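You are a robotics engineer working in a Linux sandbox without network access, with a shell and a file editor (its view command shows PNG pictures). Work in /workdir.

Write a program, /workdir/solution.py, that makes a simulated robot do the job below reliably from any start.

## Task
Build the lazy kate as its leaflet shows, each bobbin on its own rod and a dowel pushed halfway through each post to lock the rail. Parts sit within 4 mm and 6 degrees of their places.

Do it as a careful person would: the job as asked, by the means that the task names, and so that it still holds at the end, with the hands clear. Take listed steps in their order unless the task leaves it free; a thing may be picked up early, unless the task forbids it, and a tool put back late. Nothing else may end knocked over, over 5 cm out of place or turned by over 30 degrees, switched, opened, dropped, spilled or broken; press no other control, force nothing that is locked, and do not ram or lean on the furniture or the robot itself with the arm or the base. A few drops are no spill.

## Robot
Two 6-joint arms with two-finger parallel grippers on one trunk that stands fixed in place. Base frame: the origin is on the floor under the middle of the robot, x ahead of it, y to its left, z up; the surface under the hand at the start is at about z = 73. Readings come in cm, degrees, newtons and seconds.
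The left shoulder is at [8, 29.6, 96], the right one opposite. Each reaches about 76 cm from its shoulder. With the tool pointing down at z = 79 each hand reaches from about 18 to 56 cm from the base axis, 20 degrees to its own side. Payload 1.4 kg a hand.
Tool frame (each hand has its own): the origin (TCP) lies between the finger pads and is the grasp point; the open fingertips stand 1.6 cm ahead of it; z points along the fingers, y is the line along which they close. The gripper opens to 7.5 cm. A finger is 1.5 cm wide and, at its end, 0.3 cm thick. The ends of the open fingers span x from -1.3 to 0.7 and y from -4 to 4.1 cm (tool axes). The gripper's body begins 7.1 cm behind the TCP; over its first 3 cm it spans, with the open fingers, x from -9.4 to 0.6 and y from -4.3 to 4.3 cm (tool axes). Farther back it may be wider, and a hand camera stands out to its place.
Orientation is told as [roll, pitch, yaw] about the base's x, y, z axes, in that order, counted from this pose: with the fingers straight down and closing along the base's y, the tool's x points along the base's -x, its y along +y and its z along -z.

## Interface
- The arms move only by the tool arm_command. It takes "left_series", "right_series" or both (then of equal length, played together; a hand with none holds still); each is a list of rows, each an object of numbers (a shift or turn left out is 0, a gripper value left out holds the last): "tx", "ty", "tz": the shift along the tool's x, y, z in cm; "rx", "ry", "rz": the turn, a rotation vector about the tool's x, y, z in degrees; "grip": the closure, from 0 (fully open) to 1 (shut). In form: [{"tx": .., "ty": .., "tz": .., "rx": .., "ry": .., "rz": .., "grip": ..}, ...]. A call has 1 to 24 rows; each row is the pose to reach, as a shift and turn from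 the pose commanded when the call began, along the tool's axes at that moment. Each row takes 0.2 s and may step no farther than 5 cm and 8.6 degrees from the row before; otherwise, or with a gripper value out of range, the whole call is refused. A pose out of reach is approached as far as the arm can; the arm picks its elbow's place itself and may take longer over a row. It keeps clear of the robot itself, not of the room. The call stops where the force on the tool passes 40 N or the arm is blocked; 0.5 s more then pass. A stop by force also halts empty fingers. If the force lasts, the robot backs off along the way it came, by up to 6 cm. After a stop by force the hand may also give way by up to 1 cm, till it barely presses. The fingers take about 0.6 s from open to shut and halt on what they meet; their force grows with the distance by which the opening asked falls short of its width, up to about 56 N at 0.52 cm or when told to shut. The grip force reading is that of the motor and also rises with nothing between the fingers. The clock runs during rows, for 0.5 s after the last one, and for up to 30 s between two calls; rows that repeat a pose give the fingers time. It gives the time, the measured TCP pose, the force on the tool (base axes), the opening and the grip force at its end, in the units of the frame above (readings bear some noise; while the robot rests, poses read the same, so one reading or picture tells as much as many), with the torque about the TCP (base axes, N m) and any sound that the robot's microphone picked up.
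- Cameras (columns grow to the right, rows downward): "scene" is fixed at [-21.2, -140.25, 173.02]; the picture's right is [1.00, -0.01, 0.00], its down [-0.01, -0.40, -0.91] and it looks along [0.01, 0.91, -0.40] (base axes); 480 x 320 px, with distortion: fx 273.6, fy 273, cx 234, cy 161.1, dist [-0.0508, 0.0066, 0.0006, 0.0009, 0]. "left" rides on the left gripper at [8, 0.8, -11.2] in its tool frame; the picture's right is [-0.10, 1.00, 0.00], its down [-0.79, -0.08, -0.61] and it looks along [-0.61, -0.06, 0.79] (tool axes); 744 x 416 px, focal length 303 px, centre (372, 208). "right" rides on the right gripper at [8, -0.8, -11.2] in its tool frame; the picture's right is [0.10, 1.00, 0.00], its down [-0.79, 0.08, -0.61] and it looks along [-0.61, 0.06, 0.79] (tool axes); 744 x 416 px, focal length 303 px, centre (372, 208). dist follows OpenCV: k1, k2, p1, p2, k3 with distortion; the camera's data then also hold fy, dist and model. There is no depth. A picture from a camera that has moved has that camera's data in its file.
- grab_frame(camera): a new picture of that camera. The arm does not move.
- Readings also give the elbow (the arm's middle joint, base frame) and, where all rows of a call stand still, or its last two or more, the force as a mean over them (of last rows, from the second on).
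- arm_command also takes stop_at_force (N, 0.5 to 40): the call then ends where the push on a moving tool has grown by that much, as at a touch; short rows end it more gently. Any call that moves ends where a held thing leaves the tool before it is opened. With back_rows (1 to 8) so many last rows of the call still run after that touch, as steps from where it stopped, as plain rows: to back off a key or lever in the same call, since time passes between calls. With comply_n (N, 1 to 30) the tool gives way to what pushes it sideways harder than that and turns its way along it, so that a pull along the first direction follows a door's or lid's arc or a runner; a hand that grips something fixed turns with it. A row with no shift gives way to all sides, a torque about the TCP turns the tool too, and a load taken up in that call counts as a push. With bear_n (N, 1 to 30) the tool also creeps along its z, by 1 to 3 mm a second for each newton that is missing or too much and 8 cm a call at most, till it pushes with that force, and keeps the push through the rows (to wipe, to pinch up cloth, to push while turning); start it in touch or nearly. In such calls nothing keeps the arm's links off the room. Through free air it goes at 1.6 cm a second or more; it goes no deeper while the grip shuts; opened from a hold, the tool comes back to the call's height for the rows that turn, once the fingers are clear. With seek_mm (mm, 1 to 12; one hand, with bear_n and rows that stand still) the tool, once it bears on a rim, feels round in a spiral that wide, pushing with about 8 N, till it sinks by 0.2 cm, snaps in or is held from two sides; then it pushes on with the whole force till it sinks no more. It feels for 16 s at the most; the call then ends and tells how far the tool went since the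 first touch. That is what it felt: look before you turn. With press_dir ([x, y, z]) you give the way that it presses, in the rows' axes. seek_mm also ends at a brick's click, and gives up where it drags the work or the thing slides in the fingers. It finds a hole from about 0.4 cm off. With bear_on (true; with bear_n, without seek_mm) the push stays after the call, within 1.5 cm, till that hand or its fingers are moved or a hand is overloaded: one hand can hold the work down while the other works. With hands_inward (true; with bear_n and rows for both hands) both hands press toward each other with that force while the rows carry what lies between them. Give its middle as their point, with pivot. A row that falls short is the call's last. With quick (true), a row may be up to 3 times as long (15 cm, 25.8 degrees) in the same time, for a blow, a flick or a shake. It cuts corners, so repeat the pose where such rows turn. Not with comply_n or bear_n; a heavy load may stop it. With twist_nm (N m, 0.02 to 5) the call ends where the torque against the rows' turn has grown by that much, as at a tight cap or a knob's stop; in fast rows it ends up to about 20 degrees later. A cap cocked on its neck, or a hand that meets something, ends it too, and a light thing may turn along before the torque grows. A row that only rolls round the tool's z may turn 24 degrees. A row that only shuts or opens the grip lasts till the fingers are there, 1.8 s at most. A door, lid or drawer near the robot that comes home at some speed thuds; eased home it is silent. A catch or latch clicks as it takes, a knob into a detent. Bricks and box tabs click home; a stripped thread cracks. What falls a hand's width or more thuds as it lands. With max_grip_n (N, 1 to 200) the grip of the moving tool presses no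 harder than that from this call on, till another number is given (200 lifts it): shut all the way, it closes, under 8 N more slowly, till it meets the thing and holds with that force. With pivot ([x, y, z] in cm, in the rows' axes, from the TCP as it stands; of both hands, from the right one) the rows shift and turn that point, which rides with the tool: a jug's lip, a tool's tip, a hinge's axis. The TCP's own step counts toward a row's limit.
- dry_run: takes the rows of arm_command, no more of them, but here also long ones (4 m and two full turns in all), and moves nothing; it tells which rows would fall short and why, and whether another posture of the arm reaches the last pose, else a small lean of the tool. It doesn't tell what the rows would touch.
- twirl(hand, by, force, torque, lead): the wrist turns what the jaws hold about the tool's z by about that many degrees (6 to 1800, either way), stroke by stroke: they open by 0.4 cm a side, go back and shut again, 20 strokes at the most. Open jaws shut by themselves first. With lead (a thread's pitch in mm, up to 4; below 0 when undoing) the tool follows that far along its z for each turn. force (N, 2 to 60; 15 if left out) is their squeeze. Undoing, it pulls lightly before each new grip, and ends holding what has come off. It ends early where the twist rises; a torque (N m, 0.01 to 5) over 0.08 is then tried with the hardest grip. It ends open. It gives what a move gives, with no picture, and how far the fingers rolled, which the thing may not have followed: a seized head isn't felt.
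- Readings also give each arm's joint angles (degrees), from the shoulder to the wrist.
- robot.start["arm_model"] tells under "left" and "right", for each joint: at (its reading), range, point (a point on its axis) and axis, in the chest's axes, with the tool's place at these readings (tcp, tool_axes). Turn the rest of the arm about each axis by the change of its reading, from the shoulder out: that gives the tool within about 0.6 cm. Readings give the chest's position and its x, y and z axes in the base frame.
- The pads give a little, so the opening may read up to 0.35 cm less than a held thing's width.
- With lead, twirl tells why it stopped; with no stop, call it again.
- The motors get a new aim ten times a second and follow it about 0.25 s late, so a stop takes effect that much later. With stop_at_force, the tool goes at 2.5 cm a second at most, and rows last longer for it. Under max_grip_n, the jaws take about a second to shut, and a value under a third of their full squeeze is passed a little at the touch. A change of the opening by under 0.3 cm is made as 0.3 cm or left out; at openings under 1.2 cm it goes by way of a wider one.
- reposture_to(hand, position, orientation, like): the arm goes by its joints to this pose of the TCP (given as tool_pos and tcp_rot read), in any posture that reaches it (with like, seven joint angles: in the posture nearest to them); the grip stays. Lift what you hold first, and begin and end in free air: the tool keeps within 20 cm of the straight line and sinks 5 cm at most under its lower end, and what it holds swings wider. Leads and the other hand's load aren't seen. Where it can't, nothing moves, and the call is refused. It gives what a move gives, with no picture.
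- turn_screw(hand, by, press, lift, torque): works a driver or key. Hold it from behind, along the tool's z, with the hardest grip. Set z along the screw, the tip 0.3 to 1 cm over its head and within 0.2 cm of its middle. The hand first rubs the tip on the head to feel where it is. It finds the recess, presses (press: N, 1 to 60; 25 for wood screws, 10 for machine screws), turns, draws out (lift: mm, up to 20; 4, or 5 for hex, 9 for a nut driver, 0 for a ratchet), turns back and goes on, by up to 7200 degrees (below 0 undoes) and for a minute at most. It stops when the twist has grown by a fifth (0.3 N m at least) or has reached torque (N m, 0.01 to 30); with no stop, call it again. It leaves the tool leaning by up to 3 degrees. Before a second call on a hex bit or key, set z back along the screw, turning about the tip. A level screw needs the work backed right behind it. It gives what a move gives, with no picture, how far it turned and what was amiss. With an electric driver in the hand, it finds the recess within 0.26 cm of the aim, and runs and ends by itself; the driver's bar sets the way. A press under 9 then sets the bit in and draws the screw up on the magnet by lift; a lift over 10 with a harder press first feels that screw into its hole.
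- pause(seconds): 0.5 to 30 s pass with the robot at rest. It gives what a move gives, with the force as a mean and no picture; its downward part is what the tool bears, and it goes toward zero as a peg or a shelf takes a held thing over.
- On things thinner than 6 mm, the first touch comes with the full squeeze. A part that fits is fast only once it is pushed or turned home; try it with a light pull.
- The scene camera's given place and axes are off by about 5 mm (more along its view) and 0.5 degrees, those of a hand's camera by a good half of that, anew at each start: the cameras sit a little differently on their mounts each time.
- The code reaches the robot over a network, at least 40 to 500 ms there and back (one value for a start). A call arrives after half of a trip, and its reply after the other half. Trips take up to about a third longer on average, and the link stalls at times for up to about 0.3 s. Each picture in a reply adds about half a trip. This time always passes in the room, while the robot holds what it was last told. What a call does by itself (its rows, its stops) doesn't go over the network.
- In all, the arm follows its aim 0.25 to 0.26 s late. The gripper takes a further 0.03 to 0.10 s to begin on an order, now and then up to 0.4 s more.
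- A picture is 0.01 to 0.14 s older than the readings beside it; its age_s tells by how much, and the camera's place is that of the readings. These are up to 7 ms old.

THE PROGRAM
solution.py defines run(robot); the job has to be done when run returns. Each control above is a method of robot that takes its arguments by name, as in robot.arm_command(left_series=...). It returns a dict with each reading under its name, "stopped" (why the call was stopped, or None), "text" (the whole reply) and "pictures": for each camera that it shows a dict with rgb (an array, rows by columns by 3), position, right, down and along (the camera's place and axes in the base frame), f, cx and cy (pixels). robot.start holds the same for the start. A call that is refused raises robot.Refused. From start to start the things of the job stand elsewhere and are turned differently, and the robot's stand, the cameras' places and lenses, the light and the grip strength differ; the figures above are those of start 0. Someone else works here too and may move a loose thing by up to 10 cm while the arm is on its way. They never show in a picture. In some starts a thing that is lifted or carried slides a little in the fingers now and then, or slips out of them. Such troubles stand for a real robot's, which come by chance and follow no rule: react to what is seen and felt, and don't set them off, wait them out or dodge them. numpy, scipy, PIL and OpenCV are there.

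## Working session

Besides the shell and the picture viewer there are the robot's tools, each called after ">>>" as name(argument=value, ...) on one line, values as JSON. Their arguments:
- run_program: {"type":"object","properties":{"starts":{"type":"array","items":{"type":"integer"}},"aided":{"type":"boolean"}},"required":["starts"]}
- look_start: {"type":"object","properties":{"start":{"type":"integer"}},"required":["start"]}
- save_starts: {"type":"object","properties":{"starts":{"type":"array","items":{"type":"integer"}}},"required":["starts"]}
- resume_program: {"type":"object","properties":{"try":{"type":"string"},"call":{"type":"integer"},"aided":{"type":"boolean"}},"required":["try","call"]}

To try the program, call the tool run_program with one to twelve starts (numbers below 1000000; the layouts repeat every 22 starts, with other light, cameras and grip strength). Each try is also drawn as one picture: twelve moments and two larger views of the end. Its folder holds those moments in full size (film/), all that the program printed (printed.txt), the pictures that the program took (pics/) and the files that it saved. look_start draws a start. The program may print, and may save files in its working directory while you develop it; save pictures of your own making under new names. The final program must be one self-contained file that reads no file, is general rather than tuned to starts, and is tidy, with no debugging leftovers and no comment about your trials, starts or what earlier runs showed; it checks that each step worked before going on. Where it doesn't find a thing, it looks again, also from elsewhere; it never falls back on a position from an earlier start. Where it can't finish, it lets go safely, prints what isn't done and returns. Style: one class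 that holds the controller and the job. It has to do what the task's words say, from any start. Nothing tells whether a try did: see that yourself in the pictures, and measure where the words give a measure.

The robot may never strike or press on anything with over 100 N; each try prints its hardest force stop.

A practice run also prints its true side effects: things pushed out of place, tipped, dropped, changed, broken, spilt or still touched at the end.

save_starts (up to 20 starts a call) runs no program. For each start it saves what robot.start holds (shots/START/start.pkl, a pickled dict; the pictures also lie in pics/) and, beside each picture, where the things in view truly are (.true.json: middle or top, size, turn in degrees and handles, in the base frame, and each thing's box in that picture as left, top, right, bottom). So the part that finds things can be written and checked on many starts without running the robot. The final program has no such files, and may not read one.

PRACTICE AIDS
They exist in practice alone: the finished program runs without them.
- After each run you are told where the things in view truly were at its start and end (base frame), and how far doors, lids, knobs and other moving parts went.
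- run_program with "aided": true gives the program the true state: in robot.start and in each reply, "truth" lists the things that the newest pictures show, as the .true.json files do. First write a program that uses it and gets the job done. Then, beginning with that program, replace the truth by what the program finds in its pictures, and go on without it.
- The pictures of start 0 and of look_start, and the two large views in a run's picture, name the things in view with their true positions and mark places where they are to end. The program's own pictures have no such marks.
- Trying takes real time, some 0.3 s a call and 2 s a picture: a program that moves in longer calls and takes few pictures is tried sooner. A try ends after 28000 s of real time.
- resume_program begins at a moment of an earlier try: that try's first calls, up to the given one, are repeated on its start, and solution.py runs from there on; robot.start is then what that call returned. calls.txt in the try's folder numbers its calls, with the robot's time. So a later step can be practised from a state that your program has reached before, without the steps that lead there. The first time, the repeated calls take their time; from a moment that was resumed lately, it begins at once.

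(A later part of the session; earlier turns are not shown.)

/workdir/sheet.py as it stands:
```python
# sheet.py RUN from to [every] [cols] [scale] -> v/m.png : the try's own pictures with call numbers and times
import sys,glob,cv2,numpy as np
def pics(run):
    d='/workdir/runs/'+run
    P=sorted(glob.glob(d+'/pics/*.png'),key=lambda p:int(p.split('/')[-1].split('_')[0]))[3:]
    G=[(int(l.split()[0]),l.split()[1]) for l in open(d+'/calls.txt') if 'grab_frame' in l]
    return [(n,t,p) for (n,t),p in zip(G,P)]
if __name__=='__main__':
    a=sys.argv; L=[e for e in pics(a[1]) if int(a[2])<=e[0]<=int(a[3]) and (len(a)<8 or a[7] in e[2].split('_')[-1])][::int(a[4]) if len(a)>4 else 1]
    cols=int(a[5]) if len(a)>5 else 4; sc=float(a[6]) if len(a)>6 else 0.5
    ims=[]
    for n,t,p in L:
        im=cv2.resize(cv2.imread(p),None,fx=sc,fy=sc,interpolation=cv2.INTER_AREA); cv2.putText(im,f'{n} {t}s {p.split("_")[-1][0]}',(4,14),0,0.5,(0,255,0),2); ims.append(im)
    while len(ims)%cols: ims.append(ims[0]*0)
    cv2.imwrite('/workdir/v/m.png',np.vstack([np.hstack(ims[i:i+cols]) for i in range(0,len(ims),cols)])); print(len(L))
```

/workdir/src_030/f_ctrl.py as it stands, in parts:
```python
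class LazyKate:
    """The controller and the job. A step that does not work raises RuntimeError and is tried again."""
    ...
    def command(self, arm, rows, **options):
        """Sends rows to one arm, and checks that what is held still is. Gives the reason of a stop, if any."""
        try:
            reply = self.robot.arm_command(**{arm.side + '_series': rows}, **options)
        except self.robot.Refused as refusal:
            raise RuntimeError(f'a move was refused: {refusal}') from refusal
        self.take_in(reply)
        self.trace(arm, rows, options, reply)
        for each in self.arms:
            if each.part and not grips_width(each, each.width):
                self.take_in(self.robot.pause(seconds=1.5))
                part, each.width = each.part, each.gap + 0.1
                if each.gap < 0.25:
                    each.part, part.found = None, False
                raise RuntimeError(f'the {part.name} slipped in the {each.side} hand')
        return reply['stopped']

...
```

View /workdir/v/a.png

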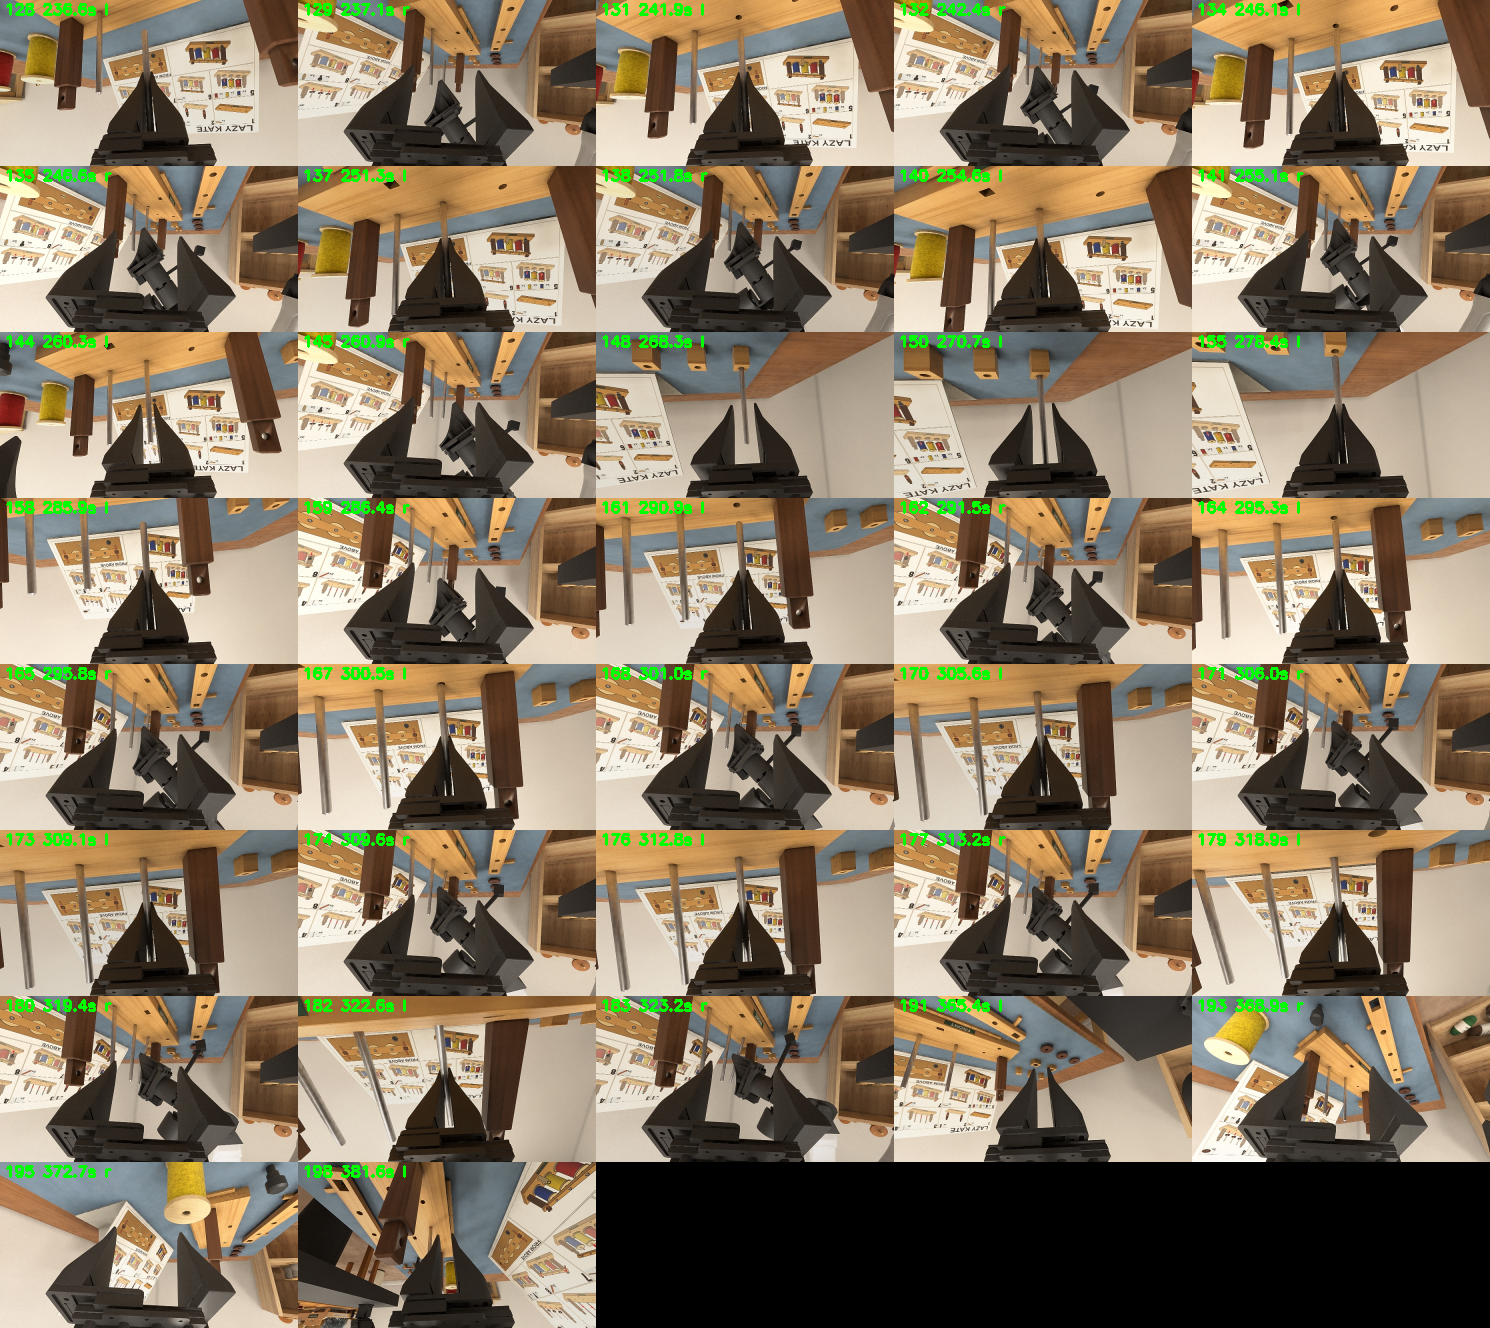

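```bash
cd /workdir && python sheet.py 032_start95 600 730 2 5 0.4 && cp v/m.png v/a.png; grep -E "^(6[0-9][0-9]|7[0-9][0-9]|8[0-9][0-9]) " runs/032_start95/calls.txt | awk '{printf "%s%s ",$1,$4}' | sed 's/arm_command/A/g;s/grab_frame/G/g'
```

```text
33
600A 601G 602A 603G 604A 605G 606A 607G 608G 609G 610A 611A 612G 613A 614G 615A 616G 617A 618G 619G 620G 621A 622G 623A 624G 625A 626G 627A 628G 629G 630G 631A 632G 633A 634A 635G 636A 637G 638A 639A 640G 641A 642G 643A 644A 645G 646A 647A 648G 649G 650G 651A 652G 653A 654A 655G 656A 657G 658A 659G 660A 661A 662G 663A 664A 665G 666A 667G 668A 669G 670A 671G 672A 673G 674A 675G 676A 677G 678A 679G 680A 681A 682G 683A 684G 685A 686G 687G 688G 689A 690G 691A 692A 693G 694A 695G 696A 697G 698A 699G 700A 701G 702A 703G 704A 705G 706A 707G 708A 709A 710G 711A 712G 713A 714G 715A 716G 717A 718G 719A 720G 721G 722G 723A 724G 725A 726A 727G 728A 729A 730G 731A 732G 733A 734G 735A 736G 737A 738G 739A 740G 741G 742G 743A 744G 745A 746G 747A 748G 749G 750G 751A 752G 753A 754G 755A 756G 757A 758G 759G 760G 761A 762G 763A 764G 765A 766G 767A 768G 769A 770G 771G 772G 773A 774A 775G 776A 777G 778A 779G 780A 781G 782A 783G 784G 785G 786A 787G 788A 789G 790A 791G 792G 793G 794A 795G 796A 797G 798A 799G 800A 801G 802A 803G 804G 805G 806A 807A 808G 809A 810A 
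```

View /workdir/v/a.png

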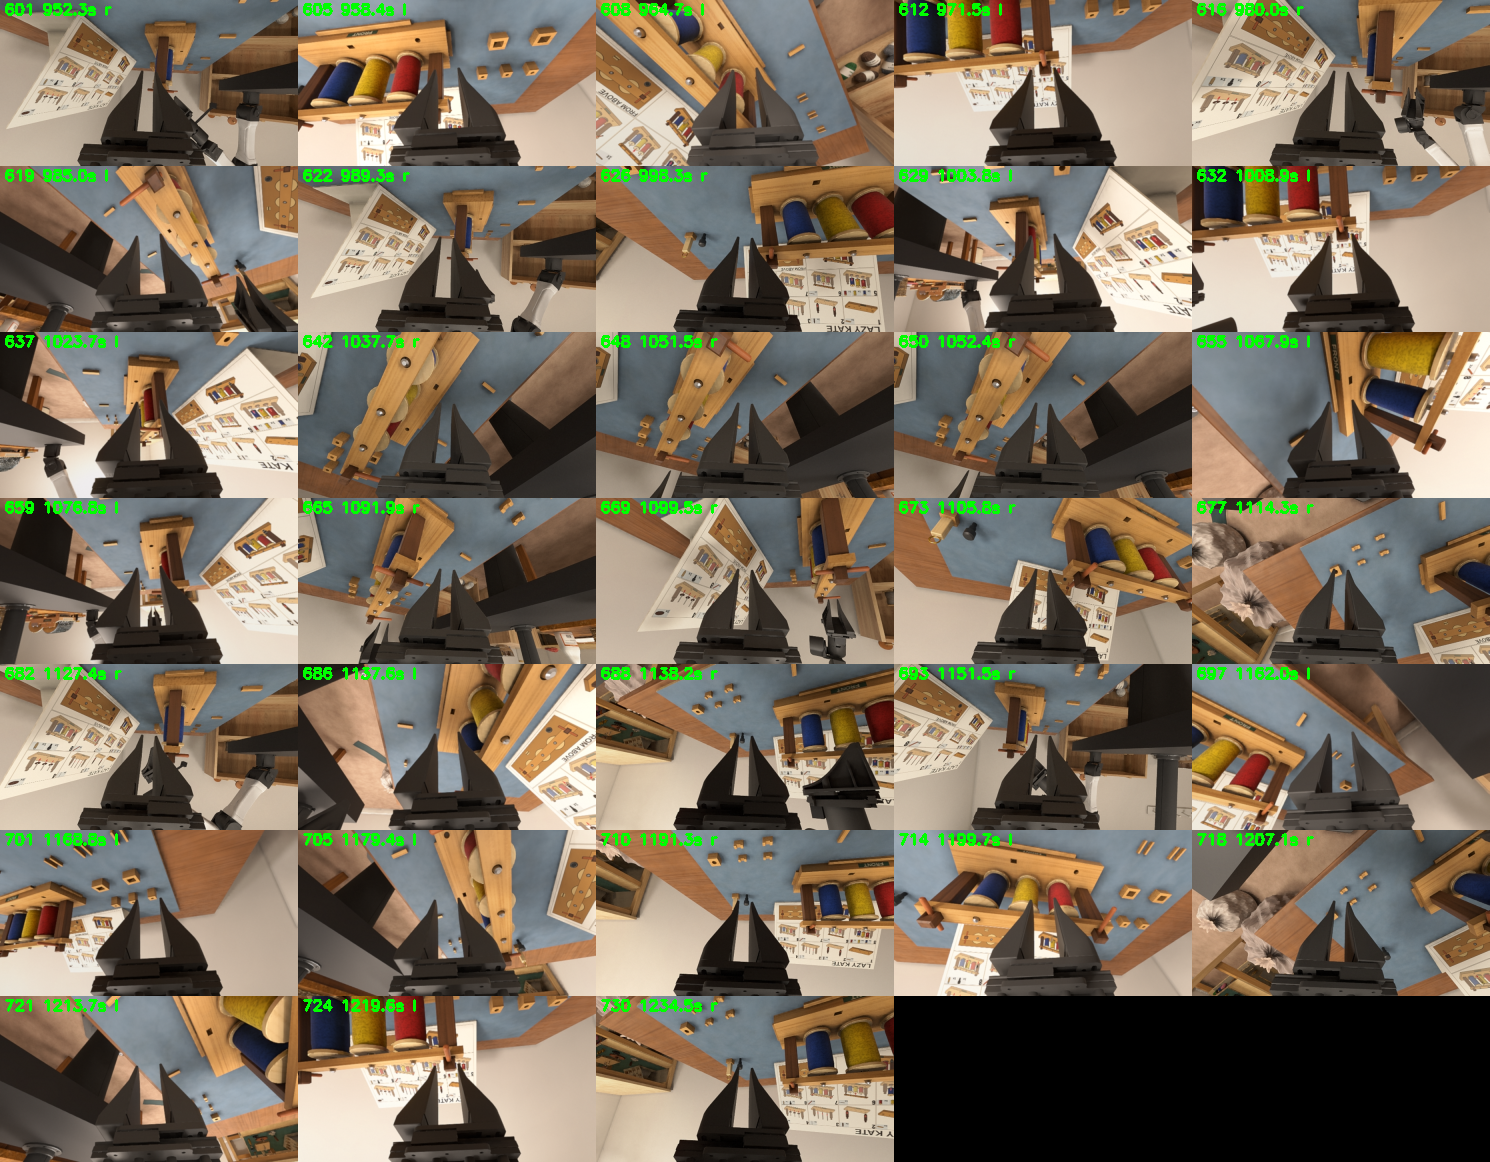

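```bash
cd /workdir && cat inj.py | head -30; cat > inj_stop.py <<'EOF'
_install=LazyKate.install
def _inst2(self,part):
    if part.attempts>(5 if part.name=='dowel' else 1): raise KeyError('cut short')
    return _install(self,part)
LazyKate.install=_inst2
EOF
python mk.py inj_stop.py; cat src/e_parts.py
```

```text
# practice only: lets parts fall on their way, to exercise the recovery
DROP={}; SKIP=()
_travel=LazyKate.travel; _install=LazyKate.install; _join=LazyKate.join
def _join2(self,part,plan,stir):
    self.carrying=True
    try: return _join(self,part,plan,stir)
    finally: self.carrying=False
def _travel2(self,arm,tool,may_park=True):
    p=arm.part
    if p and getattr(self,'carrying',0) and not hasattr(p,'dropped'):
        p.dropped=True; i=[q is p for q in self.parts].index(True)
        if self.rng.uniform()<DROP.get(i,0):
            route=self.find_route(arm,joints_for(arm,tool))
            if route is not None:
                P=self.paced(arm,route); P=P[:max(2,int(len(P)*self.rng.uniform(.15,.9)))]
                self.play(arm,P,rest=0); self.note('DROP',i,p.name,carry(p.frame,p.middle))
                arm.part=None; self.set_gap(arm,arm.gap+1.2); self.robot.pause(seconds=.5); arm.part=p; self.set_gap(arm,0)
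    return _travel(self,arm,tool,may_park)
def _install2(self,part):
    i=[q is part for q in self.parts].index(True)
    if i in SKIP and not hasattr(part,'skipped'):
        self.search(); part.skipped=True
    elif part.attempts>(7 if part.through else 6) or any(hasattr(h,'skipped') for h in part.hosts):
        self.note('GIVE UP',i,part.name,self.truth(part)); part.skipped=True
        for a in self.arms:
            if a.part: self.put_away(a)
        if not part.found: part.found=True; part.frame=part.rest=pose((0,0,-40)); part.loose=False
    else: return _install(self,part)
LazyKate.unseated=property(lambda s:[p for p in s.parts if not p.seated and not hasattr(p,'skipped')])
# ---------------------------------------------------------------- the loose parts

def corners_of(solid):
    """Points whose hull is a solid."""
    angles = np.radians(np.arange(0, 360, 22.5))
    circle, square = np.column_stack([np.cos(angles), np.sin(angles)]), [(1, 1), (1, -1), (-1, -1), (-1, 1)]
    ring = circle if solid.kind == 'cylinder' else square
    return carry(solid.frame, np.array([(x, y, z) for x, y in ring for z in (-1, 1)]) * solid.half)


def grips_at(spots, depths, tilts, sides):
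    """Grips as (tool pose in the part's frame, width, merit).

    spots: (y, z, merit); depths: (how far the spot lies ahead of the TCP, merit);
    tilts of the tool from the part's z: (degrees, merit); sides: (heading, width).
    """
    return [(pose((0, y, z), tool_axes(tilt, heading)) @ pose((0, 0, -ahead)), width, bonus + firmness + liking)
            for (y, z, bonus), (ahead, firmness), (tilt, liking), (heading, width)
            in product(spots, depths, tilts, sides)]


def grip_table(grips, margin=0.2, slack=5.0):
    """Grips as arrays, with the room in cm and in degrees of a joint that they must leave."""
    poses, widths, merits = map(np.array, zip(*grips))
    return SimpleNamespace(poses=poses, widths=widths, merits=merits, margin=margin, slack=slack)


def loosened(grips, leeway):
    """The same grips, asking for less room."""
    return SimpleNamespace(**{**vars(grips), 'margin': grips.margin - leeway, 'slack': grips.slack * (1 - leeway)})


def traits(solids, grips, ups, depth, turns=24, flips=False, force=200, lift=3.0, hover=2.5, drops=(0.0,), lean=1.0,
           through=False, rolls=(0,), odd_ups=()):
    """What sets one kind of part apart.

    ups: which of its axes may point up when it is set down, and odd_ups when it has fallen or been moved;
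    depth: how far it slides from its host's mouth to its seat;
    turns, flips: it looks the same after so many turns about its z, and end for end; force: the grip it is held with;
    lift: what clears its stand; hover: how far before the mouth it is brought, in case it has sunk in the fingers;
    drops: how far short of its seat the hand may let go; lean: its play when seated;
    through: it has no stop and does not fall home, but stays where it is pushed; rolls: angles off its side
    at which it may be laid down, so that it topples onto another side than the one it was found on.
    """
    size = np.ptp(np.vstack([corners_of(solid) for solid in solids]), axis=0)
    length = size[2]
    twins = [pose(axes=turn((0, 0, 360 * k / turns))) for k in range(turns)]
    twins += [twin @ pose((0, 0, length), FLIP) for twin in twins if flips]
    grips = [grip for grip in grips if clearance(place_balls(grip[0], HAND_BALLS), [body('', solids)]) > 0.4]
    return dict(solids=solids, colour=max(solids, key=lambda solid: solid.half.prod()).colour, length=length,
                span=size.max(), width=np.median(size), axis=np.eye(3)[size.argmax()], middle=length / 2 * Z,
                twins=np.array(twins), round=turns > 2, ups=ups, all_ups=[*ups, *odd_ups], depth=depth, force=force,
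                lift=lift, hover=hover, drops=drops, lean=lean, through=through, rolls=rolls, grips=grip_table(grips))


LEANING = [(tilt, 0) for tilt in range(25, 86, 10)]
UPRIGHT = [(30, 0), (40, 0), (50, 0), (60, -0.3), (70, -0.8), (80, -1.5)]
FALLEN = [(tilt, -3) for tilt in (95, 110, 125, -55, -70, -85, -100, -120)]
POST_SIDES = [(0, 2.8), (90, 2.4)]
POST_GRIPS = (grips_at([(0, 9, 0), (0, 10.5, 0), (0, 12, -0.3)], [(0, 0), (0.8, -1)], UPRIGHT, POST_SIDES)
              + grips_at([(0, 5, -1), (0, 8, 0), (0, 11, 0)], [(0.8, 0), (1.4, -1)], FALLEN, POST_SIDES))
ROD_GRIPS = (grips_at([(0, 7, 0.3), (0, 8.5, 0), (0, 10, -0.3)], [(0, 0), (1.4, -2)], UPRIGHT, [(0, 0.8)])
             + grips_at([(0, 7.5, 0), (0, 10, -0.5), (0, 12.5, -1.5)], [(1.4, 0)], FALLEN, [(0, 0.8)]))
WASHER_GRIPS = grips_at([(0, 0.25, 0)], [(1.0, 0), (1.5, -1.5)],
                        [(0, -0.8), (15, 0), (25, 0), (35, -0.4), (45, -1.6), (55, -2.6)], [(0, 4.1)])
# A bobbin is held by its top flange, best deep between the fingers, or else by its yarn.
BOBBIN_GRIPS = (grips_at([(0, 7.75, 0)], [(0, 0)], LEANING[:5], [(0, 5.5)])
                + grips_at([(0, 8.75, -0.7), (0, 9.75, -1.4)], [(0, 0)], LEANING, [(0, 5.5)])
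                + grips_at([(0, 9.75, -3)], [(0.9, 0)], LEANING, [(0, 5.5)])
                + grips_at([(0, 5, -3)], [(0, 0), (0.6, -0.5)], [(90, 0), (105, 0), (120, 0), (135, 0)], [(0, 4.8)]))
RAIL_GRIPS = grips_at([(y, 0.6, -abs(y) / 4) for y in (-7, -3.5, 0, 3.5, 7)], [(1.0, 0), (1.3, -0.5), (1.55, -1.5)],
                      [(tilt, 0) for tilt in (0, 15, 30, 45)], [(90, 3.0)])
DOWEL_GRIPS = grips_at([(0, 3.6, 0), (0, 4.6, -0.5), (0, 5.6, -0.5)], [(0.9, 0), (1.4, -1.5)],
                       [(-tilt, 0) for tilt in (45, 55, 65, 75, 90)], [(0, 0.7)])
GUIDE_SIDES = [(0, 1.8), (90, 1.4)]
GUIDE_GRIPS = (grips_at([(0, 3.5, 0), (0, 4.5, -0.4), (0, 5.5, -0.8)], [(0, 0), (1.2, -1.5)],
                        [(15, 0)] + UPRIGHT + FALLEN, GUIDE_SIDES)
               + grips_at([(0, 2.3, -3)], [(0.6, 0), (1.2, -1)], FALLEN + [(140, -3)], GUIDE_SIDES))
PEG_GRIPS = grips_at([(0, 3.7, 0)], [(0.3, 0), (0.9, -1)],
                     [(0, 0), (15, 0)] + UPRIGHT + FALLEN + [(150, -3)], [(0, 2.2)])
KINDS = {
    'post': traits(POST, POST_GRIPS, [X, Y], 1.8, turns=2, hover=4.0, lean=0.25, odd_ups=[Z]),
    'rod': traits(ROD, ROD_GRIPS, [X], 1.9, flips=True, lift=4.2, hover=5.5, lean=2.0),
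    'washer': traits(WASHER, WASHER_GRIPS, [Z], 13.1, flips=True, force=20, drops=(3, 4, 5, 6, 7, 8.5)),
    'rail': traits(RAIL, RAIL_GRIPS, [Z], 3.4, turns=2, flips=True, odd_ups=[unit(Z + 0.27 * X), unit(Z - 0.27 * X)]),
    'dowel': traits(DOWEL, DOWEL_GRIPS, [X], 3.9, flips=True, drops=(0.0, 2.0, 2.3), lean=2.5, through=True),
    'guide': traits(GUIDE, GUIDE_GRIPS, [X, Y], 1.5, turns=2, hover=3.5, rolls=(0, -33, 33), odd_ups=[Z]),
    'peg': traits(PEG, PEG_GRIPS, [Z, X, -Z], 1.6, odd_ups=[unit(X + 0.21 * Z)]),
    **{f'{colour} bobbin': traits(bobbin_shape(colour), BOBBIN_GRIPS, [Z, X], 12.6, flips=True, force=40, hover=4.0,
                                  drops=(0.1, 0.5, 1.0, 2.0))
       for colour in ('red', 'yellow', 'blue')},
}
IN_STAND = spread_of((0.15, 0.15, 0.03), (0.7, 0.7, 2))
IN_FENCE = spread_of((0.1, 0.1, 0.01), (0.05, 0.05, 0.4))
LYING = spread_of((1, 1, 0.2), (2, 2, 10))
LEVEL = spread_of((0.5, 0.5, 0.04), (0.4, 0.4, 5))
PROPPED = spread_of(0.2, 3)
SHIFTED = spread_of((0.5, 0.5, 0.1), (1, 1, 3))
TUMBLED = spread_of((1, 1, 0.8), 18)


def make_part(name, stand, seat, hosts, loose=False):
    """A part with the pose that it should start in, the one that it must end in, and what it is joined to there.

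    frame and doubt tell where it was last seen; rest and spread where it can be, given what it rests on.
    A loose part has no sure place and has to be found first. failures lists the grips that did not work,
    and alarms counts how often it seemed to be gone when a hand came near.
    """
    return SimpleNamespace(name=name, frame=stand, rest=stand, spread=IN_STAND, doubt=IN_STAND, seat=seat, hosts=hosts,
                           loose=loose, found=not loose, seated=False, attempts=0, failures=[], alarms=0,
                           **KINDS[name])


def list_steps(base):
    """The leaflet's steps, each as its parts in the order in which they are easiest to reach."""
    def row(y, z):
        return pose((ROW_X, y, z))

    rod_places = (-ROD_Y, 0, ROD_Y)
    posts = [make_part('post', pose((*stand, 0.2)), row(y, 0.6), [base])
             for stand, y in zip(POST_STANDS, (-POST_Y, POST_Y))]
    rods = [make_part('rod', pose((*stand, 0)), row(y, 0.5), [base]) for stand, y in zip(ROD_STANDS, rod_places)]
    washers = [make_part('washer', pose((*stand, 0.8)), row(y, BASE_TOP), [rod])
               for stand, y, rod in zip(WASHER_STANDS, rod_places, rods)]
    bobbins = [make_part(f'{colour} bobbin', pose((5, -30, 0)), row(rod_places[k], 2.9), [rods[k]], loose=True)
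               for colour, k in (('yellow', 1), ('blue', 0), ('red', 2))]
    rail = make_part('rail', pose((*RAIL_STAND, 0.8)), row(0, 13.6), posts, loose=True)
    dowels = [make_part('dowel', pose((x + 3.2, y, 1.53), turn((0, -90, 0))),
                        post.seat @ pose((3.2, 0, CROSS_HOLE), turn((0, -90, 0))), [post])
              for (x, y), post in zip(DOWEL_STANDS, posts)]
    peg = make_part('peg', pose((*PEG_STAND, 0)), pose((*PEG_HOLE, 0.8)), [base], loose=True)
    guide = make_part('guide', pose((*GUIDE_STAND, 0.2)), pose((*GUIDE_HOLE, 0.9)), [base])
    return [posts, rods, washers, bobbins, [rail], dowels, [peg, guide]]


def meeting_points(part, height):
    """Where a part's foot, that far short of its seat, meets each of its hosts if they stand as drawn."""
    places = np.array([host.seat[:3, 3] for host in part.hosts])
    return carry(part.seat, height * Z) + places - places.mean(0)


def mouth_doubt(part):
    """How unsure it is where a part's hosts stand, as a vector across its way in."""
    doubts = []
    for host, mouth in zip(part.hosts, meeting_points(part, part.depth)):
        lever = mouth - carry(host.frame, host.middle)
        slopes = part.seat[:3, :2].T @ np.hstack([np.eye(3), np.radians(cross(np.eye(3), lever)).T])
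        squares, ways = np.linalg.eigh(slopes @ host.doubt @ slopes.T)
        doubts.append(part.seat[:3, :2] @ ways[:, 1] * np.sqrt(squares[1]))
    return max(doubts, key=np.linalg.norm)


def aim_for(part, height):
    """The pose of a part that far short of its seat, shifted and turned along with its hosts.

    Along its way in it follows them by half, so that it ends near both their middle and its place as drawn.
    """
    drawn, way = meeting_points(part, height), part.seat[:3, 2]
    actual = np.array([carry(host.frame @ inverse(host.seat), point) for host, point in zip(part.hosts, drawn)])
    actual -= np.outer((actual - drawn) @ way, way) / 2
    skew = np.degrees(cross(unit(drawn[-1] - drawn[0]), unit(actual[-1] - actual[0])))
    return pose(actual.mean(0), turn(skew * Z) @ part.seat[:3, :3])


def misfit(part):
    """How far a part is short of its seat, how far beside its way there, and by what angle it is askew.

    A part that bridges two hosts is farther short at its higher end, by rise.
    """
    height = carry(inverse(aim_for(part, 0)) @ part.frame, part.middle)[2] - part.middle[2]
    relative = inverse(aim_for(part, np.clip(height, 0, part.depth))) @ part.frame
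    offset, axes = carry(relative, part.middle) - part.middle, (relative @ part.twins)[:, :3, :3]
    cosine = axes[:, 2, 2] if part.round else (np.trace(axes, axis1=1, axis2=2) - 1) / 2
    return SimpleNamespace(height=np.clip(height, 0, part.depth) + offset[2], aside=np.hypot(*offset[:2]),
                           angle=np.degrees(np.arccos(np.clip(cosine.max(), -1, 1))),
                           rise=abs(relative[2, 1]) * np.ptp(meeting_points(part, 0)[:, 1]) / 2)


def is_entered(part):
    off = misfit(part)
    return -3 < off.height < part.depth - 0.45 and off.aside < 1.2 and off.angle < 15


def is_caught(part):
    """Whether a part has entered at each of its hosts."""
    off = misfit(part)
    return is_entered(part) and off.height + off.rise < part.depth - 0.45


def is_beside(part):
    """Whether a part stands beside its hole and not on the rim. Feeling for the hole would then twist the grip."""
    off = misfit(part)
    return off.aside > 0.3 and off.height > part.depth - 0.06


def is_home(part):
    off = misfit(part)
    low, high = (-0.2, 0.2) if part.through else (-0.5, 0.3 - off.rise)
    return low < off.height < high and off.aside < 0.3 + 0.03 * part.length and off.angle < 5.5


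def nearest_twin(part, frame, target):
    """The number of the twin that turns a pose of a part most nearly into another."""
    return np.argmax(np.trace((inverse(target) @ frame @ part.twins)[:, :3, :3], axis1=1, axis2=2))


def host_lean(part):
    return max(angle_between(host.frame[:3, 2], Z) for host in part.hosts)


def settle(part):
    """From now on a part is taken to rest on its seat, with the lean that its fit allows."""
    frame = part.frame @ part.twins[nearest_twin(part, part.frame, part.seat)]
    part.frame, part.rest = shifted(frame, (0, 0, carry(part.seat - frame, part.middle)[2])), part.seat
    part.spread = wobble(part.seat[:3, :3] @ (part.middle - Z), (0.1, 0.1, 0.01), (part.lean, part.lean, 1.0))
    part.seated = True


def pinched(tool, frame, grip):
    """The pose of a part, meant to be held by a grip, once the closing fingers have centred it."""
    hold = inverse(tool) @ frame
    off = twist_between(inverse(grip), hold, np.zeros(3))
    return tool @ twisted(inverse(grip), off * (1, 0, 1, 0, 1, 0), np.zeros(3))


def strain(tool, frame, other):
    """How much two poses of a held part differ in the ways that the pads hardly allow."""
    off = twist_between(inverse(tool) @ frame, inverse(tool) @ other, np.zeros(3))
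    return ((off[[1, 3, 5]] / (0.08, 1.8, 1.8)) ** 2).sum()


def verdict(fit, fewest=16):
    """Whether a fit shows a part to be there; None where too little of it is in view."""
    if fit.count < fewest:
        return None
    return bool(fit.share > fit.bars.there)


def is_clear(fit):
    """Whether a fit leaves no doubt."""
    return verdict(fit) and fit.share > fit.bars.clear


def is_absent(fit):
    """Whether a fit shows beyond doubt that a part is not there."""
    return fit.count >= 30 and fit.share < 0.15


def evidence(fit):
    """The edges that a fit found, less what counts against it for those that it missed."""
    return fit.count * (fit.share - fit.bars.even)


def support_of(fit):
    return fit.count * (fit.share - 0.3)


def novelty(shun):
    """A merit of lines of sight: steep, and along none of some others."""
    def merit(rays):
        return -sum(3 * np.exp(-(np.linalg.norm(rays - ray, axis=1) / 0.3) ** 2) for ray in shun) - 2 * rays[:, 2]

    return merit


def crossing(way, other):
    """A merit of lines of sight: square to another one, when both are seen along a way."""
    return lambda rays: 5 * np.linalg.norm(cross(unit(cross(rays, way)), unit(cross(other, way))), axis=1)


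def parallax(way, shun):
    """A merit of lines of sight: beside the last of some others, they range a thing that lies along a way."""
    return lambda rays: novelty(shun)(rays) + 0.7 * crossing(way, shun[-1])(rays)


def broadside(way):
    """A merit of lines of sight: square to a way."""
    return lambda rays: -8 * np.abs(rays @ way)


def extremes(part):
    """Points at a part's middle and near its ends."""
    solid = max(part.solids, key=lambda solid: solid.half.prod())
    reach = np.array([0, solid.half[1], part.length / 2]) - 0.2
    signs = np.array([(0, 0, 0), (0, 1, 1), (0, -1, 1), (0, 1, -1), (0, -1, -1)])
    return carry(part.frame, part.middle + signs * reach)


def shows(view, points, scene):
    """Which points a view shows from near enough, with nothing before them."""
    eye = view.frame[:3, 3]
    (pixels, depth), distance = project(view, points), np.linalg.norm(points - eye, axis=1)
    uncovered = cast(scene, eye, unit(points - eye))[0] > distance - 1
    return in_sight(view, pixels, 6) & (depth > 0) & (distance < 52) & uncovered


def resting_poses(part, up, step):
    """The poses of a part that lies with one of its axes up on a level surface at z = 0, its middle over the origin."""
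    corners = np.vstack([corners_of(solid) for solid in part.solids]) - part.middle
    axes = Rotation.align_vectors([Z], [up])[0].as_matrix()
    span = 1 if part.round and abs(up[2]) == 1 else 180 if abs(up[2]) > 0.9 or part.twins[-1, 2, 2] < 0 else 360
    height = -(corners @ up).min()
    return [pose(height * Z, turn(yaw * Z) @ axes) @ pose(-part.middle) for yaw in range(0, span, step)]


def levelled(part, frame):
    """The pose nearest to a given one in which a part lies level."""
    ups = ((frame @ part.twins)[:, :3, :3] @ np.transpose(part.all_ups)).transpose(0, 2, 1).reshape(-1, 3)
    tilt = Rotation.align_vectors([Z], [ups[np.argmax(ups[:, 2])]])[0].as_rotvec(degrees=True)
    return twisted(frame, np.r_[0, 0, 0, tilt], carry(frame, part.middle))


def landed(part, frame, way, reach, things):
    """The pose in which a part first meets a thing as it passes through a given one along a way."""
    frames = np.array([shifted(frame, way * step) for step in np.linspace(-reach, reach, 61)])
    return frames[np.argmax(clearance(place_balls(frames, shape_balls(part.solids)), without(things, [part])) < 0)]


def blind_spread(part, view):
    """The spread of the twists of a part that hardly change how it looks in a view."""
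    ray, way = unit(carry(part.frame, part.middle) - view.frame[:3, 3]), part.frame[:3, :3] @ part.axis
    twists = np.zeros((4, 6))
    twists[:2, :3] = 2.5 * ray, 0.08 * part.span * way
    twists[2:, 3:] = 15 * unit(cross(ray, way)), 12 * (not part.round) * way
    return twists.T @ twists + spread_of(0.1, 1)


def exposed(rgb, gain):
    """A colour in brighter or dimmer light. Near the top of its range a camera washes it out."""
    rgb = np.multiply(rgb, gain)
    return 255 - np.maximum(255 - rgb, 10) * np.clip(1.8 - rgb.max() / 250, 0.6, 1)


def colour_gains(view, scene, colour):
    """For every second pixel, from -1 to 1: does it look more like a colour than like what the scene has there?

    Also tells which of these pixels lie before the leaflet, whose drawings have the same colours.
    """
    tones, hidden = view.tone[::2, ::2], view.hidden[::2, ::2]
    pixels = 2 * np.indices(hidden.shape)[::-1].reshape(2, -1).T
    expected = cast(scene, view.frame[:3, 3], rays_of(view, pixels))[1].reshape(tones.shape)
    on_mat, on_pine, on_paper, in_room, alike = (np.all(expected == TONES[name], -1)
                                                 for name in ('mat', 'pine', 'paper', 'room', colour))
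    plain = ~hidden & ~on_paper & ~in_room
    if plain.sum() < 500:
        return np.zeros(hidden.shape, np.float32), on_paper
    light = np.median((tones - expected)[plain & on_mat if (plain & on_mat).sum() > 500 else plain], 0)
    shades = [tone(exposed(COLOURS[colour], shade * np.exp(2 * light[0]))) + light * (0, 1, 1)
              for shade in (0.75, 1.0, 1.25, 1.5, 1.75)]
    unlike_scene, unlike_room, *unlike_shades = (np.linalg.norm((tones - other) * (0.8, 1, 1), axis=-1)
                                                 for other in [expected + light, TONES['room'] + light] + shades)
    unlike_rest = np.minimum(unlike_scene, np.where(on_mat | on_pine, 0.55, np.minimum(unlike_room, 0.55)))
    gains = np.clip((unlike_rest - np.min(unlike_shades, 0) - 0.03) / 0.2, -1, 1)
    border = cv2.morphologyEx(expected, cv2.MORPH_GRADIENT, np.ones((3, 3))).max(-1) > 0
    return np.where(~hidden & ~in_room & ~alike & ~border, gains, 0).astype(np.float32), on_paper


def match_silhouette(view, part, frame, gains, reach):
    """Slides a part's silhouette over the gains. Gives the best sum and the pixel where its middle then lies."""
    eye = view.frame[:3, 3]
    solids = sorted((solid for solid in part.solids if solid.colour != 'hole'),
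                    key=lambda solid: -np.linalg.norm(carry(frame, solid.frame[:3, 3]) - eye))
    hulls = [np.clip(project(view, carry(frame, corners_of(as_seen(solid, frame, eye))))[0] / 2, -150, 500)
             for solid in solids]
    low, high = np.floor(np.vstack(hulls).min(0)).astype(int), np.ceil(np.vstack(hulls).max(0)).astype(int)
    mask = np.zeros((high - low + 1)[::-1], np.float32)
    for solid, hull in zip(solids, hulls):
        eighths = cv2.convexHull(((hull - low) * 8).astype(np.int32))
        cv2.fillConvexPoly(mask, eighths, float(solid.colour == part.colour), shift=3)
    size = tuple((high - low + 1 + 2 * reach).tolist())
    window = cv2.warpAffine(gains, np.column_stack([np.eye(2), reach - low]), size)
    sums = cv2.matchTemplate(window, mask, cv2.TM_CCORR)
    sums *= 1 - 0.05 * (((np.indices(sums.shape) - reach) / reach) ** 2).sum(0)
    _, best, _, shift = cv2.minMaxLoc(sums)
    return best, project(view, carry(frame, part.middle))[0] + 2 * (np.array(shift) - reach)


def guess_poses(view, part, gains, on_paper, ground):
    """Resting poses of a part that would explain the patches of its colour in a view, the likeliest first."""
    eye = view.frame[:3, 3]

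    def laid(resting, pixel, level):
        ray = rays_of(view, pixel)
        place = eye + ray * (level + carry(resting, part.middle)[2] - eye[2]) / min(ray[2], -0.15)
        return shifted(resting, (place[0], place[1], level))

    def level_under(frame):
        depth = cast(ground, np.r_[carry(frame, part.middle)[:2], 30.0], -Z[None])[0][0]
        return round(float(np.clip(30 - depth, TABLE_TOP, BASE_TOP)), 2)

    _, _, boxes, centres = cv2.connectedComponentsWithStats(((gains > 0.3) & ~on_paper).astype(np.uint8))
    guesses = []
    for box, centre in sorted(zip(boxes[1:], 2 * centres[1:]), key=lambda blob: -blob[0][4])[:6]:
        slope = -rays_of(view, centre)[2]
        size = part.span * view.focal * slope / eye[2] / 2
        if box[4] < 12 or slope < 0.3 or not 0.1 * size < box[2:4].max() < 3 * size:
            continue
        reach = 6 + int(size / 2)
        for up in part.all_ups:
            restings = resting_poses(part, up, min(10, int(60 * part.width / part.span)))
            for level in {level_under(laid(restings[0], centre, level)) for level in (0, BASE_TOP)}:
                rated = [(*match_silhouette(view, part, laid(resting, centre, level), gains, reach), resting)
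                         for resting in restings]
                for _, pixel, resting in sorted(rated, key=lambda entry: -entry[0])[:2]:
                    under = level_under(laid(resting, pixel, level))
                    score, pixel = match_silhouette(view, part, laid(resting, pixel, under), gains, 5)
                    guesses.append((score, laid(resting, pixel, under)))
    return [frame for score, frame in sorted(guesses, key=lambda guess: -guess[0]) if score > 8]
```

>>> run_program(starts=[95,100,104])

```text
start 95: the program ran to its end; ended at 929 s after 611 calls; force stops 0; side effects: none; picture: runs/033_start95/film.png
truly, at the start (base frame, cm): steel bobbin rod middle [56.5, 40.0, 81.4], turned -90.0 degrees; leather brake washer middle [36.5, 41.0, 74.9], turned -90.0 degrees; red plying bobbin middle [50.3, -36.4, 78.9], turned 42.0 degrees; steel bobbin rod middle [56.5, 33.5, 81.4], turned -90.0 degrees; leather brake washer middle [36.5, 33.5, 74.9], turned -90.0 degrees; yellow plying bobbin middle [30.4, -36.0, 78.9], turned -107.0 degrees; steel bobbin rod middle [56.5, 27.0, 81.4], turned -90.0 degrees; leather brake washer middle [36.5, 26.0, 74.9], turned -90.0 degrees; blue plying bobbin middle [48.0, -22.8, 78.9], turned -112.0 degrees; end post middle [46.5, 38.0, 82.3], turned -90.0 degrees; locking dowel middle [34.0, -21.0, 75.4], turned -90.0 degrees; end post middle [46.5, 29.0, 82.3], turned -90.0 degrees; locking dowel middle [34.0, -27.0, 75.4], turned -90.0 degrees; top rail middle [32.5, 3.0, 75.3], turned -90.0 degrees; wooden yarn guide middle [56.5, -34.0, 78.3], turned -90.0 degrees; black tension peg middle [56.8, -29.5, 76.2], turned -155.0 degrees
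truly, at the end (base frame, cm): steel bobbin rod middle [47.7, 10.0, 81.9], turned -90.0 degrees; red plying bobbin middle [47.7, 10.0, 81.8], turned 120.0 degrees; steel bobbin rod middle [47.7, 3.0, 81.9], turned -124.0 degrees; yellow plying bobbin middle [47.7, 2.9, 81.8], turned -58.0 degrees; steel bobbin rod middle [47.8, -4.0, 81.9], turned -135.0 degrees; blue plying bobbin middle [47.8, -4.0, 81.8], turned -58.0 degrees; end post middle [47.8, 15.8, 82.7], turned -90.0 degrees; locking dowel middle [47.7, -9.8, 89.1], turned -90.0 degrees; end post middle [47.8, -9.8, 82.7], turned -91.0 degrees; locking dowel middle [47.7, 15.8, 89.1], turned -91.0 degrees; top rail middle [47.8, 3.0, 88.1], turned -90.0 degrees; wooden yarn guide middle [42.9, -0.5, 78.9], turned -89.0 degrees; black tension peg middle [43.0, 13.0, 77.0], turned -86.0 degrees
The lazy kate is built.
calls 611 real 1077 cpu 165

start 100: the program ran to its end; ended at 1210 s after 671 calls; force stops 0; side effects: none; picture: runs/033_start100/film.png
truly, at the start (base frame, cm): steel bobbin rod middle [56.5, 50.0, 81.4], turned -90.0 degrees; leather brake washer middle [36.5, 51.0, 74.9], turned -90.0 degrees; red plying bobbin middle [49.6, -28.0, 78.9], turned -114.0 degrees; steel bobbin rod middle [56.5, 43.5, 81.4], turned -90.0 degrees; leather brake washer middle [36.5, 43.5, 74.9], turned -90.0 degrees; yellow plying bobbin middle [50.8, -12.7, 78.9], turned 146.0 degrees; steel bobbin rod middle [56.5, 37.0, 81.4], turned -90.0 degrees; leather brake washer middle [36.5, 36.0, 74.9], turned -90.0 degrees; blue plying bobbin middle [39.7, -21.9, 78.9], turned 93.0 degrees; end post middle [46.5, 48.0, 82.3], turned -90.0 degrees; locking dowel middle [34.0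, -11.0, 75.4], turned -90.0 degrees; end post middle [46.5, 39.0, 82.3], turned -90.0 degrees; locking dowel middle [34.0, -17.0, 75.4], turned -90.0 degrees; top rail middle [33.1, 11.7, 75.3], turned -100.0 degrees; wooden yarn guide middle [56.5, -24.0, 78.3], turned -90.0 degrees; black tension peg middle [38.9, -5.9, 76.2], turned -88.0 degrees
truly, at the end (base frame, cm): steel bobbin rod middle [47.7, 20.0, 81.9], turned -101.0 degrees; red plying bobbin middle [47.7, 19.9, 81.8], turned -54.0 degrees; steel bobbin rod middle [47.7, 13.0, 81.9], turned -123.0 degrees; yellow plying bobbin middle [47.7, 13.0, 81.8], turned 176.0 degrees; steel bobbin rod middle [47.7, 6.0, 81.9], turned -120.0 degrees; blue plying bobbin middle [47.7, 6.0, 81.8], turned 69.0 degrees; end post middle [47.8, 25.8, 82.7], turned -90.0 degrees; locking dowel middle [47.7, 0.2, 89.1], turned -91.0 degrees; end post middle [47.8, 0.2, 82.7], turned -90.0 degrees; locking dowel middle [47.8, 25.7, 89.1], turned -90.0 degrees; top rail middle [47.7, 13.0, 88.1], turned -90.0 degrees; wooden yarn guide middle [42.8, 9.5, 78.9], turned -89.0 degrees; black tension peg middle [43.1, 23.0, 77.0], turned -28.0 degrees; lazy kate base middle [46.6, 13.0, 75.1], turned -90.0 degrees
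The lazy kate is built.
calls 671 real 1368 cpu 180

start 104: the program ran to its end; ended at 1275 s after 729 calls; force stops 0; side effects: none; picture: runs/033_start104/film.png
truly, at the start (base frame, cm): steel bobbin rod middle [56.5, 35.0, 81.4], turned -90.0 degrees; leather brake washer middle [36.5, 36.0, 74.9], turned -90.0 degrees; red plying bobbin middle [29.4, -39.4, 78.9], turned -36.0 degrees; steel bobbin rod middle [56.5, 28.5, 81.4], turned -90.0 degrees; leather brake washer middle [36.5, 28.5, 74.9], turned -90.0 degrees; yellow plying bobbin middle [44.2, -30.0, 78.9], turned 166.0 degrees; steel bobbin rod middle [56.5, 22.0, 81.4], turned -90.0 degrees; leather brake washer middle [36.5, 21.0, 74.9], turned -90.0 degrees; blue plying bobbin middle [46.9, -54.0, 75.7], turned 0.0 degrees; end post middle [46.5, 33.0, 82.3], turned -90.0 degrees; locking dowel middle [34.0, -26.0, 75.4], turned -90.0 degrees; end post middle [46.5, 24.0, 82.3], turned -90.0 degrees; locking dowel middle [34.0, -32.0, 75.4], turned -90.0 degrees; top rail middle [32.5, -2.0, 75.3], turned -90.0 degrees; wooden yarn guide middle [56.5, -39.0, 78.3], turned -90.0 degrees; black tension peg middle [58.7, -43.8, 76.2], turned -86.0 degrees
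truly, at the end (base frame, cm): steel bobbin rod middle [47.8, 4.9, 81.9], turned -79.0 degrees; red plying bobbin middle [47.8, 4.9, 81.8], turned 95.0 degrees; steel bobbin rod middle [47.8, -2.0, 81.9], turned -122.0 degrees; yellow plying bobbin middle [47.8, -2.1, 81.8], turned -135.0 degrees; steel bobbin rod middle [47.8, -9.0, 81.9], turned -121.0 degrees; blue plying bobbin middle [47.8, -9.1, 81.8], turned -126.0 degrees; end post middle [47.8, 10.7, 82.7], turned -90.0 degrees; locking dowel middle [47.8, -14.9, 89.1], turned -90.0 degrees; end post middle [47.8, -14.8, 82.7], turned -90.0 degrees; locking dowel middle [47.7, 10.7, 89.1], turned -90.0 degrees; top rail middle [47.8, -2.0, 88.1], turned -90.0 degrees; wooden yarn guide middle [42.9, -5.5, 78.9], turned -89.0 degrees; black tension peg middle [43.1, 8.0, 77.0], turned -95.0 degrees
The lazy kate is built.
calls 729 real 1549 cpu 188
```

```bash
cd /workdir; cat runs/032_start104/pics/005_left.json | tr -d ' \n' | cut -c1-600; echo; cat off.py | head -20; cat src/e_errors.py; grep -n -A12 "^def read_pose\|^def grips_width" src/d_arm.py
```

```text
{"position":[19.13,31.38,111.57],"right":[0.5074,0.8616,0.0183],"down":[0.613,-0.3757,0.6951],"along":[0.6057,-0.3415,-0.7187],"f":302.9,"cx":372.0,"cy":208.0,"age_s":0.081}

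import glob,sys,pickle,time,os,types
os.chdir('/tmp')
for _f in sorted(glob.glob('/workdir/src/[a-y]_*.py')): pass
exec(compile(''.join(open(f).read() for f in sorted(glob.glob('/workdir/src/[a-y]_*.py'))),'src','exec'))
exec(open('/workdir/dbg.py').read())
os.chdir('/workdir')
class Dummy: start={}; n=0
LazyKate.note=lambda s,*a:print(*a)
# ---------------------------------------------------------------- where an arm truly is

# An arm's errors, six numbers each: its foot's pose, joint offsets, flex, backlash, passing joint errors,
# the tool's pose on the wrist, and the pose of the held part in the fingers.
FOOT, JOINT_TERMS, PASSING, BEND, HOLD = slice(0, 6), slice(6, 30), slice(24, 30), slice(30, 36), slice(36, 42)
ERROR_SPREAD = np.array([[3, 3, 2, 1.2, 1.2, 3], [2.5] * 6, [0.01, 0.15, 0.2, 0.5, 0.5, 0.3], [0.1] * 6,
                         [0.08, 0.08, 0.1, 0.15, 0.15, 0.15], [0.25, 0.25, 0.25, 0.4, 0.4, 0.4], [0.01] * 6]).ravel()
USUAL_TERMS = np.array([[0] * 6, [0, 0.12, 0.15, 0.6, 0.6, 0], [-0.1] * 6, [0] * 6], float)
PICTURE_NOISE = spread_of(0.02, 0.05)


def read_pose(reply, side):
    axes = Rotation.from_euler('xyz', reply[side + '_tcp_rot'], degrees=True).as_matrix()
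    return pose(reply[side + '_tool_pos'], axes @ TOOL_DOWN)


def make_arm(start, side):
    linkage = make_linkage(start['arm_model'][side], np.array(start['chest position']))
    read = read_pose(start, side)
    camera = inverse(read) @ make_view(start['pictures'][side]).frame
    arm = SimpleNamespace(side=side, linkage=linkage, read=read, read_joints=backward(linkage, read),
                          read_camera=camera, camera=camera, gap=start[side + '_finger_gap'], sense=np.zeros(6),
                          foot=np.eye(4), terms=USUAL_TERMS.copy(), bend=np.eye(4), hold=np.eye(4), part=None,
                          grip=np.eye(4), width=0.0, spread=np.diag(ERROR_SPREAD ** 2), barred=[], view=None)
    locate(arm)
    return arm


def error_factors(arm, joints):
    """What each of the joint terms is multiplied by in a posture."""
    return np.array([np.ones(6), sag_torques(*forward(arm.linkage, joints)[1:]), arm.sense, np.ones(6)])


def locate(arm):
    """Works out the true joints and tool pose from the readings, and carries the held part along."""
    arm.joints = arm.read_joints + (arm.terms * error_factors(arm, arm.read_joints)).sum(0)
    arm.tool = tool_at(arm, arm.joints)
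    if arm.part:
        arm.part.frame = arm.tool @ arm.hold


def tool_at(arm, joints):
    return arm.foot @ forward(arm.linkage, joints)[0] @ arm.bend


def joints_for(arm, tools):
    return backward(arm.linkage, inverse(arm.foot) @ tools @ inverse(arm.bend))


def reading_for(arm, joints):
    """The pose that the tool would read in a true posture."""
    guess = joints - arm.joints + arm.read_joints
    return forward(arm.linkage, joints - (arm.terms * error_factors(arm, guess)).sum(0))[0]


def follow(arm, read):
    """Takes in a new reading. The farther the arm went, the less is left of its passing errors."""
    joints = backward(arm.linkage, read)
    step = joints - arm.read_joints
    arm.read, arm.read_joints, arm.sense = read, joints, np.clip(arm.sense + step / 0.2, -1, 1)
    keep = np.ones(len(ERROR_SPREAD))
    keep[PASSING] = np.exp(-np.abs(step).sum() / 60 - np.minimum(np.abs(step), 1) / 8)
    arm.terms[3] *= keep[PASSING]
    arm.spread = arm.spread * np.outer(keep, keep) + np.diag((1 - keep ** 2) * ERROR_SPREAD ** 2)
    locate(arm)


def error_slopes(arm, centre, of_arm=1.0, of_hold=0.0):
    """The twist about a point that each error gives the tool (of_arm) and a part within the fingers (of_hold)."""
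    def screws(points, axes):
        return np.hstack([np.radians(cross(axes, centre - points)), axes]).T

    def free(frame):
        return np.hstack([np.vstack([frame[:3, :3], np.zeros((3, 3))]), screws(frame[:3, 3], frame[:3, :3].T)])

    points, axes = forward(arm.linkage, arm.joints)[1:]
    joints = screws(carry(arm.foot, points), axes @ arm.foot[:3, :3].T)
    own = np.hstack([free(np.eye(4)), *[joints * factor for factor in error_factors(arm, arm.read_joints)],
                     free(arm.tool)])
    return np.hstack([of_arm * own, of_hold * free(arm.tool)])


def absorb(arm, slopes, twist, prior, posterior, trust=0.15):
    """Kalman update of an arm's errors by a fit that went from a prior to a posterior spread and found a twist."""
    seen = trust * (np.linalg.inv(posterior) - np.linalg.inv(prior))
    soften = np.linalg.inv(np.eye(6) + seen @ PICTURE_NOISE)
    seen, pull = soften @ seen, trust * soften @ np.linalg.solve(posterior, twist)
    gain = arm.spread @ slopes.T @ np.linalg.inv(np.eye(6) + seen @ slopes @ arm.spread @ slopes.T)
    step = gain @ pull
    spread = arm.spread - gain @ seen @ slopes @ arm.spread
    arm.spread = (spread + spread.T) / 2
    arm.terms += step[JOINT_TERMS].reshape(4, 6)
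    arm.foot = twisted(arm.foot, step[FOOT], np.zeros(3))
    arm.bend = arm.bend @ twisted(np.eye(4), step[BEND], np.zeros(3))
    arm.hold = twisted(arm.hold, step[HOLD], np.zeros(3))
    locate(arm)


def hold_spread(shift, angle):
    """How a part may move between the pads, which nearly fix it in three ways of the six."""
    return spread_of((shift, 0.04, shift), (1.0, angle, 1.0))


def set_hold(arm, frame, shift, angle):
    """Takes the held part to lie at a pose, give or take a shift and an angle."""
    arm.hold, arm.part.frame = inverse(arm.tool) @ frame, frame
    arm.spread[HOLD], arm.spread[:, HOLD] = 0, 0
    arm.spread[HOLD, HOLD] = hold_spread(shift, angle)


def grips_width(arm, width):
    """Whether the fingers' gap fits a thing of that width."""
    return width - 0.5 < arm.gap < width + 0.35


def load_balls(arm):
    """Balls that fill the held part, in the tool's frame. None for an empty hand."""
    return place_balls(arm.hold, shape_balls(arm.part.solids)) if arm.part else None


def arm_balls(arm, joints, gap, load=None):
    """Balls that cover an arm, and a load, in each of some true postures."""
    tools, points, _ = forward(arm.linkage, joints)
    tools = arm.foot @ tools @ arm.bend
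    groups = [place_balls(tools, hand_balls(gap)), link_balls(carry(arm.foot, points))]
    return np.concatenate(groups if load is None else groups + [place_balls(tools, load)], -2)


def own_balls(arm):
    return arm_balls(arm, arm.joints, arm.gap, load_balls(arm))
```

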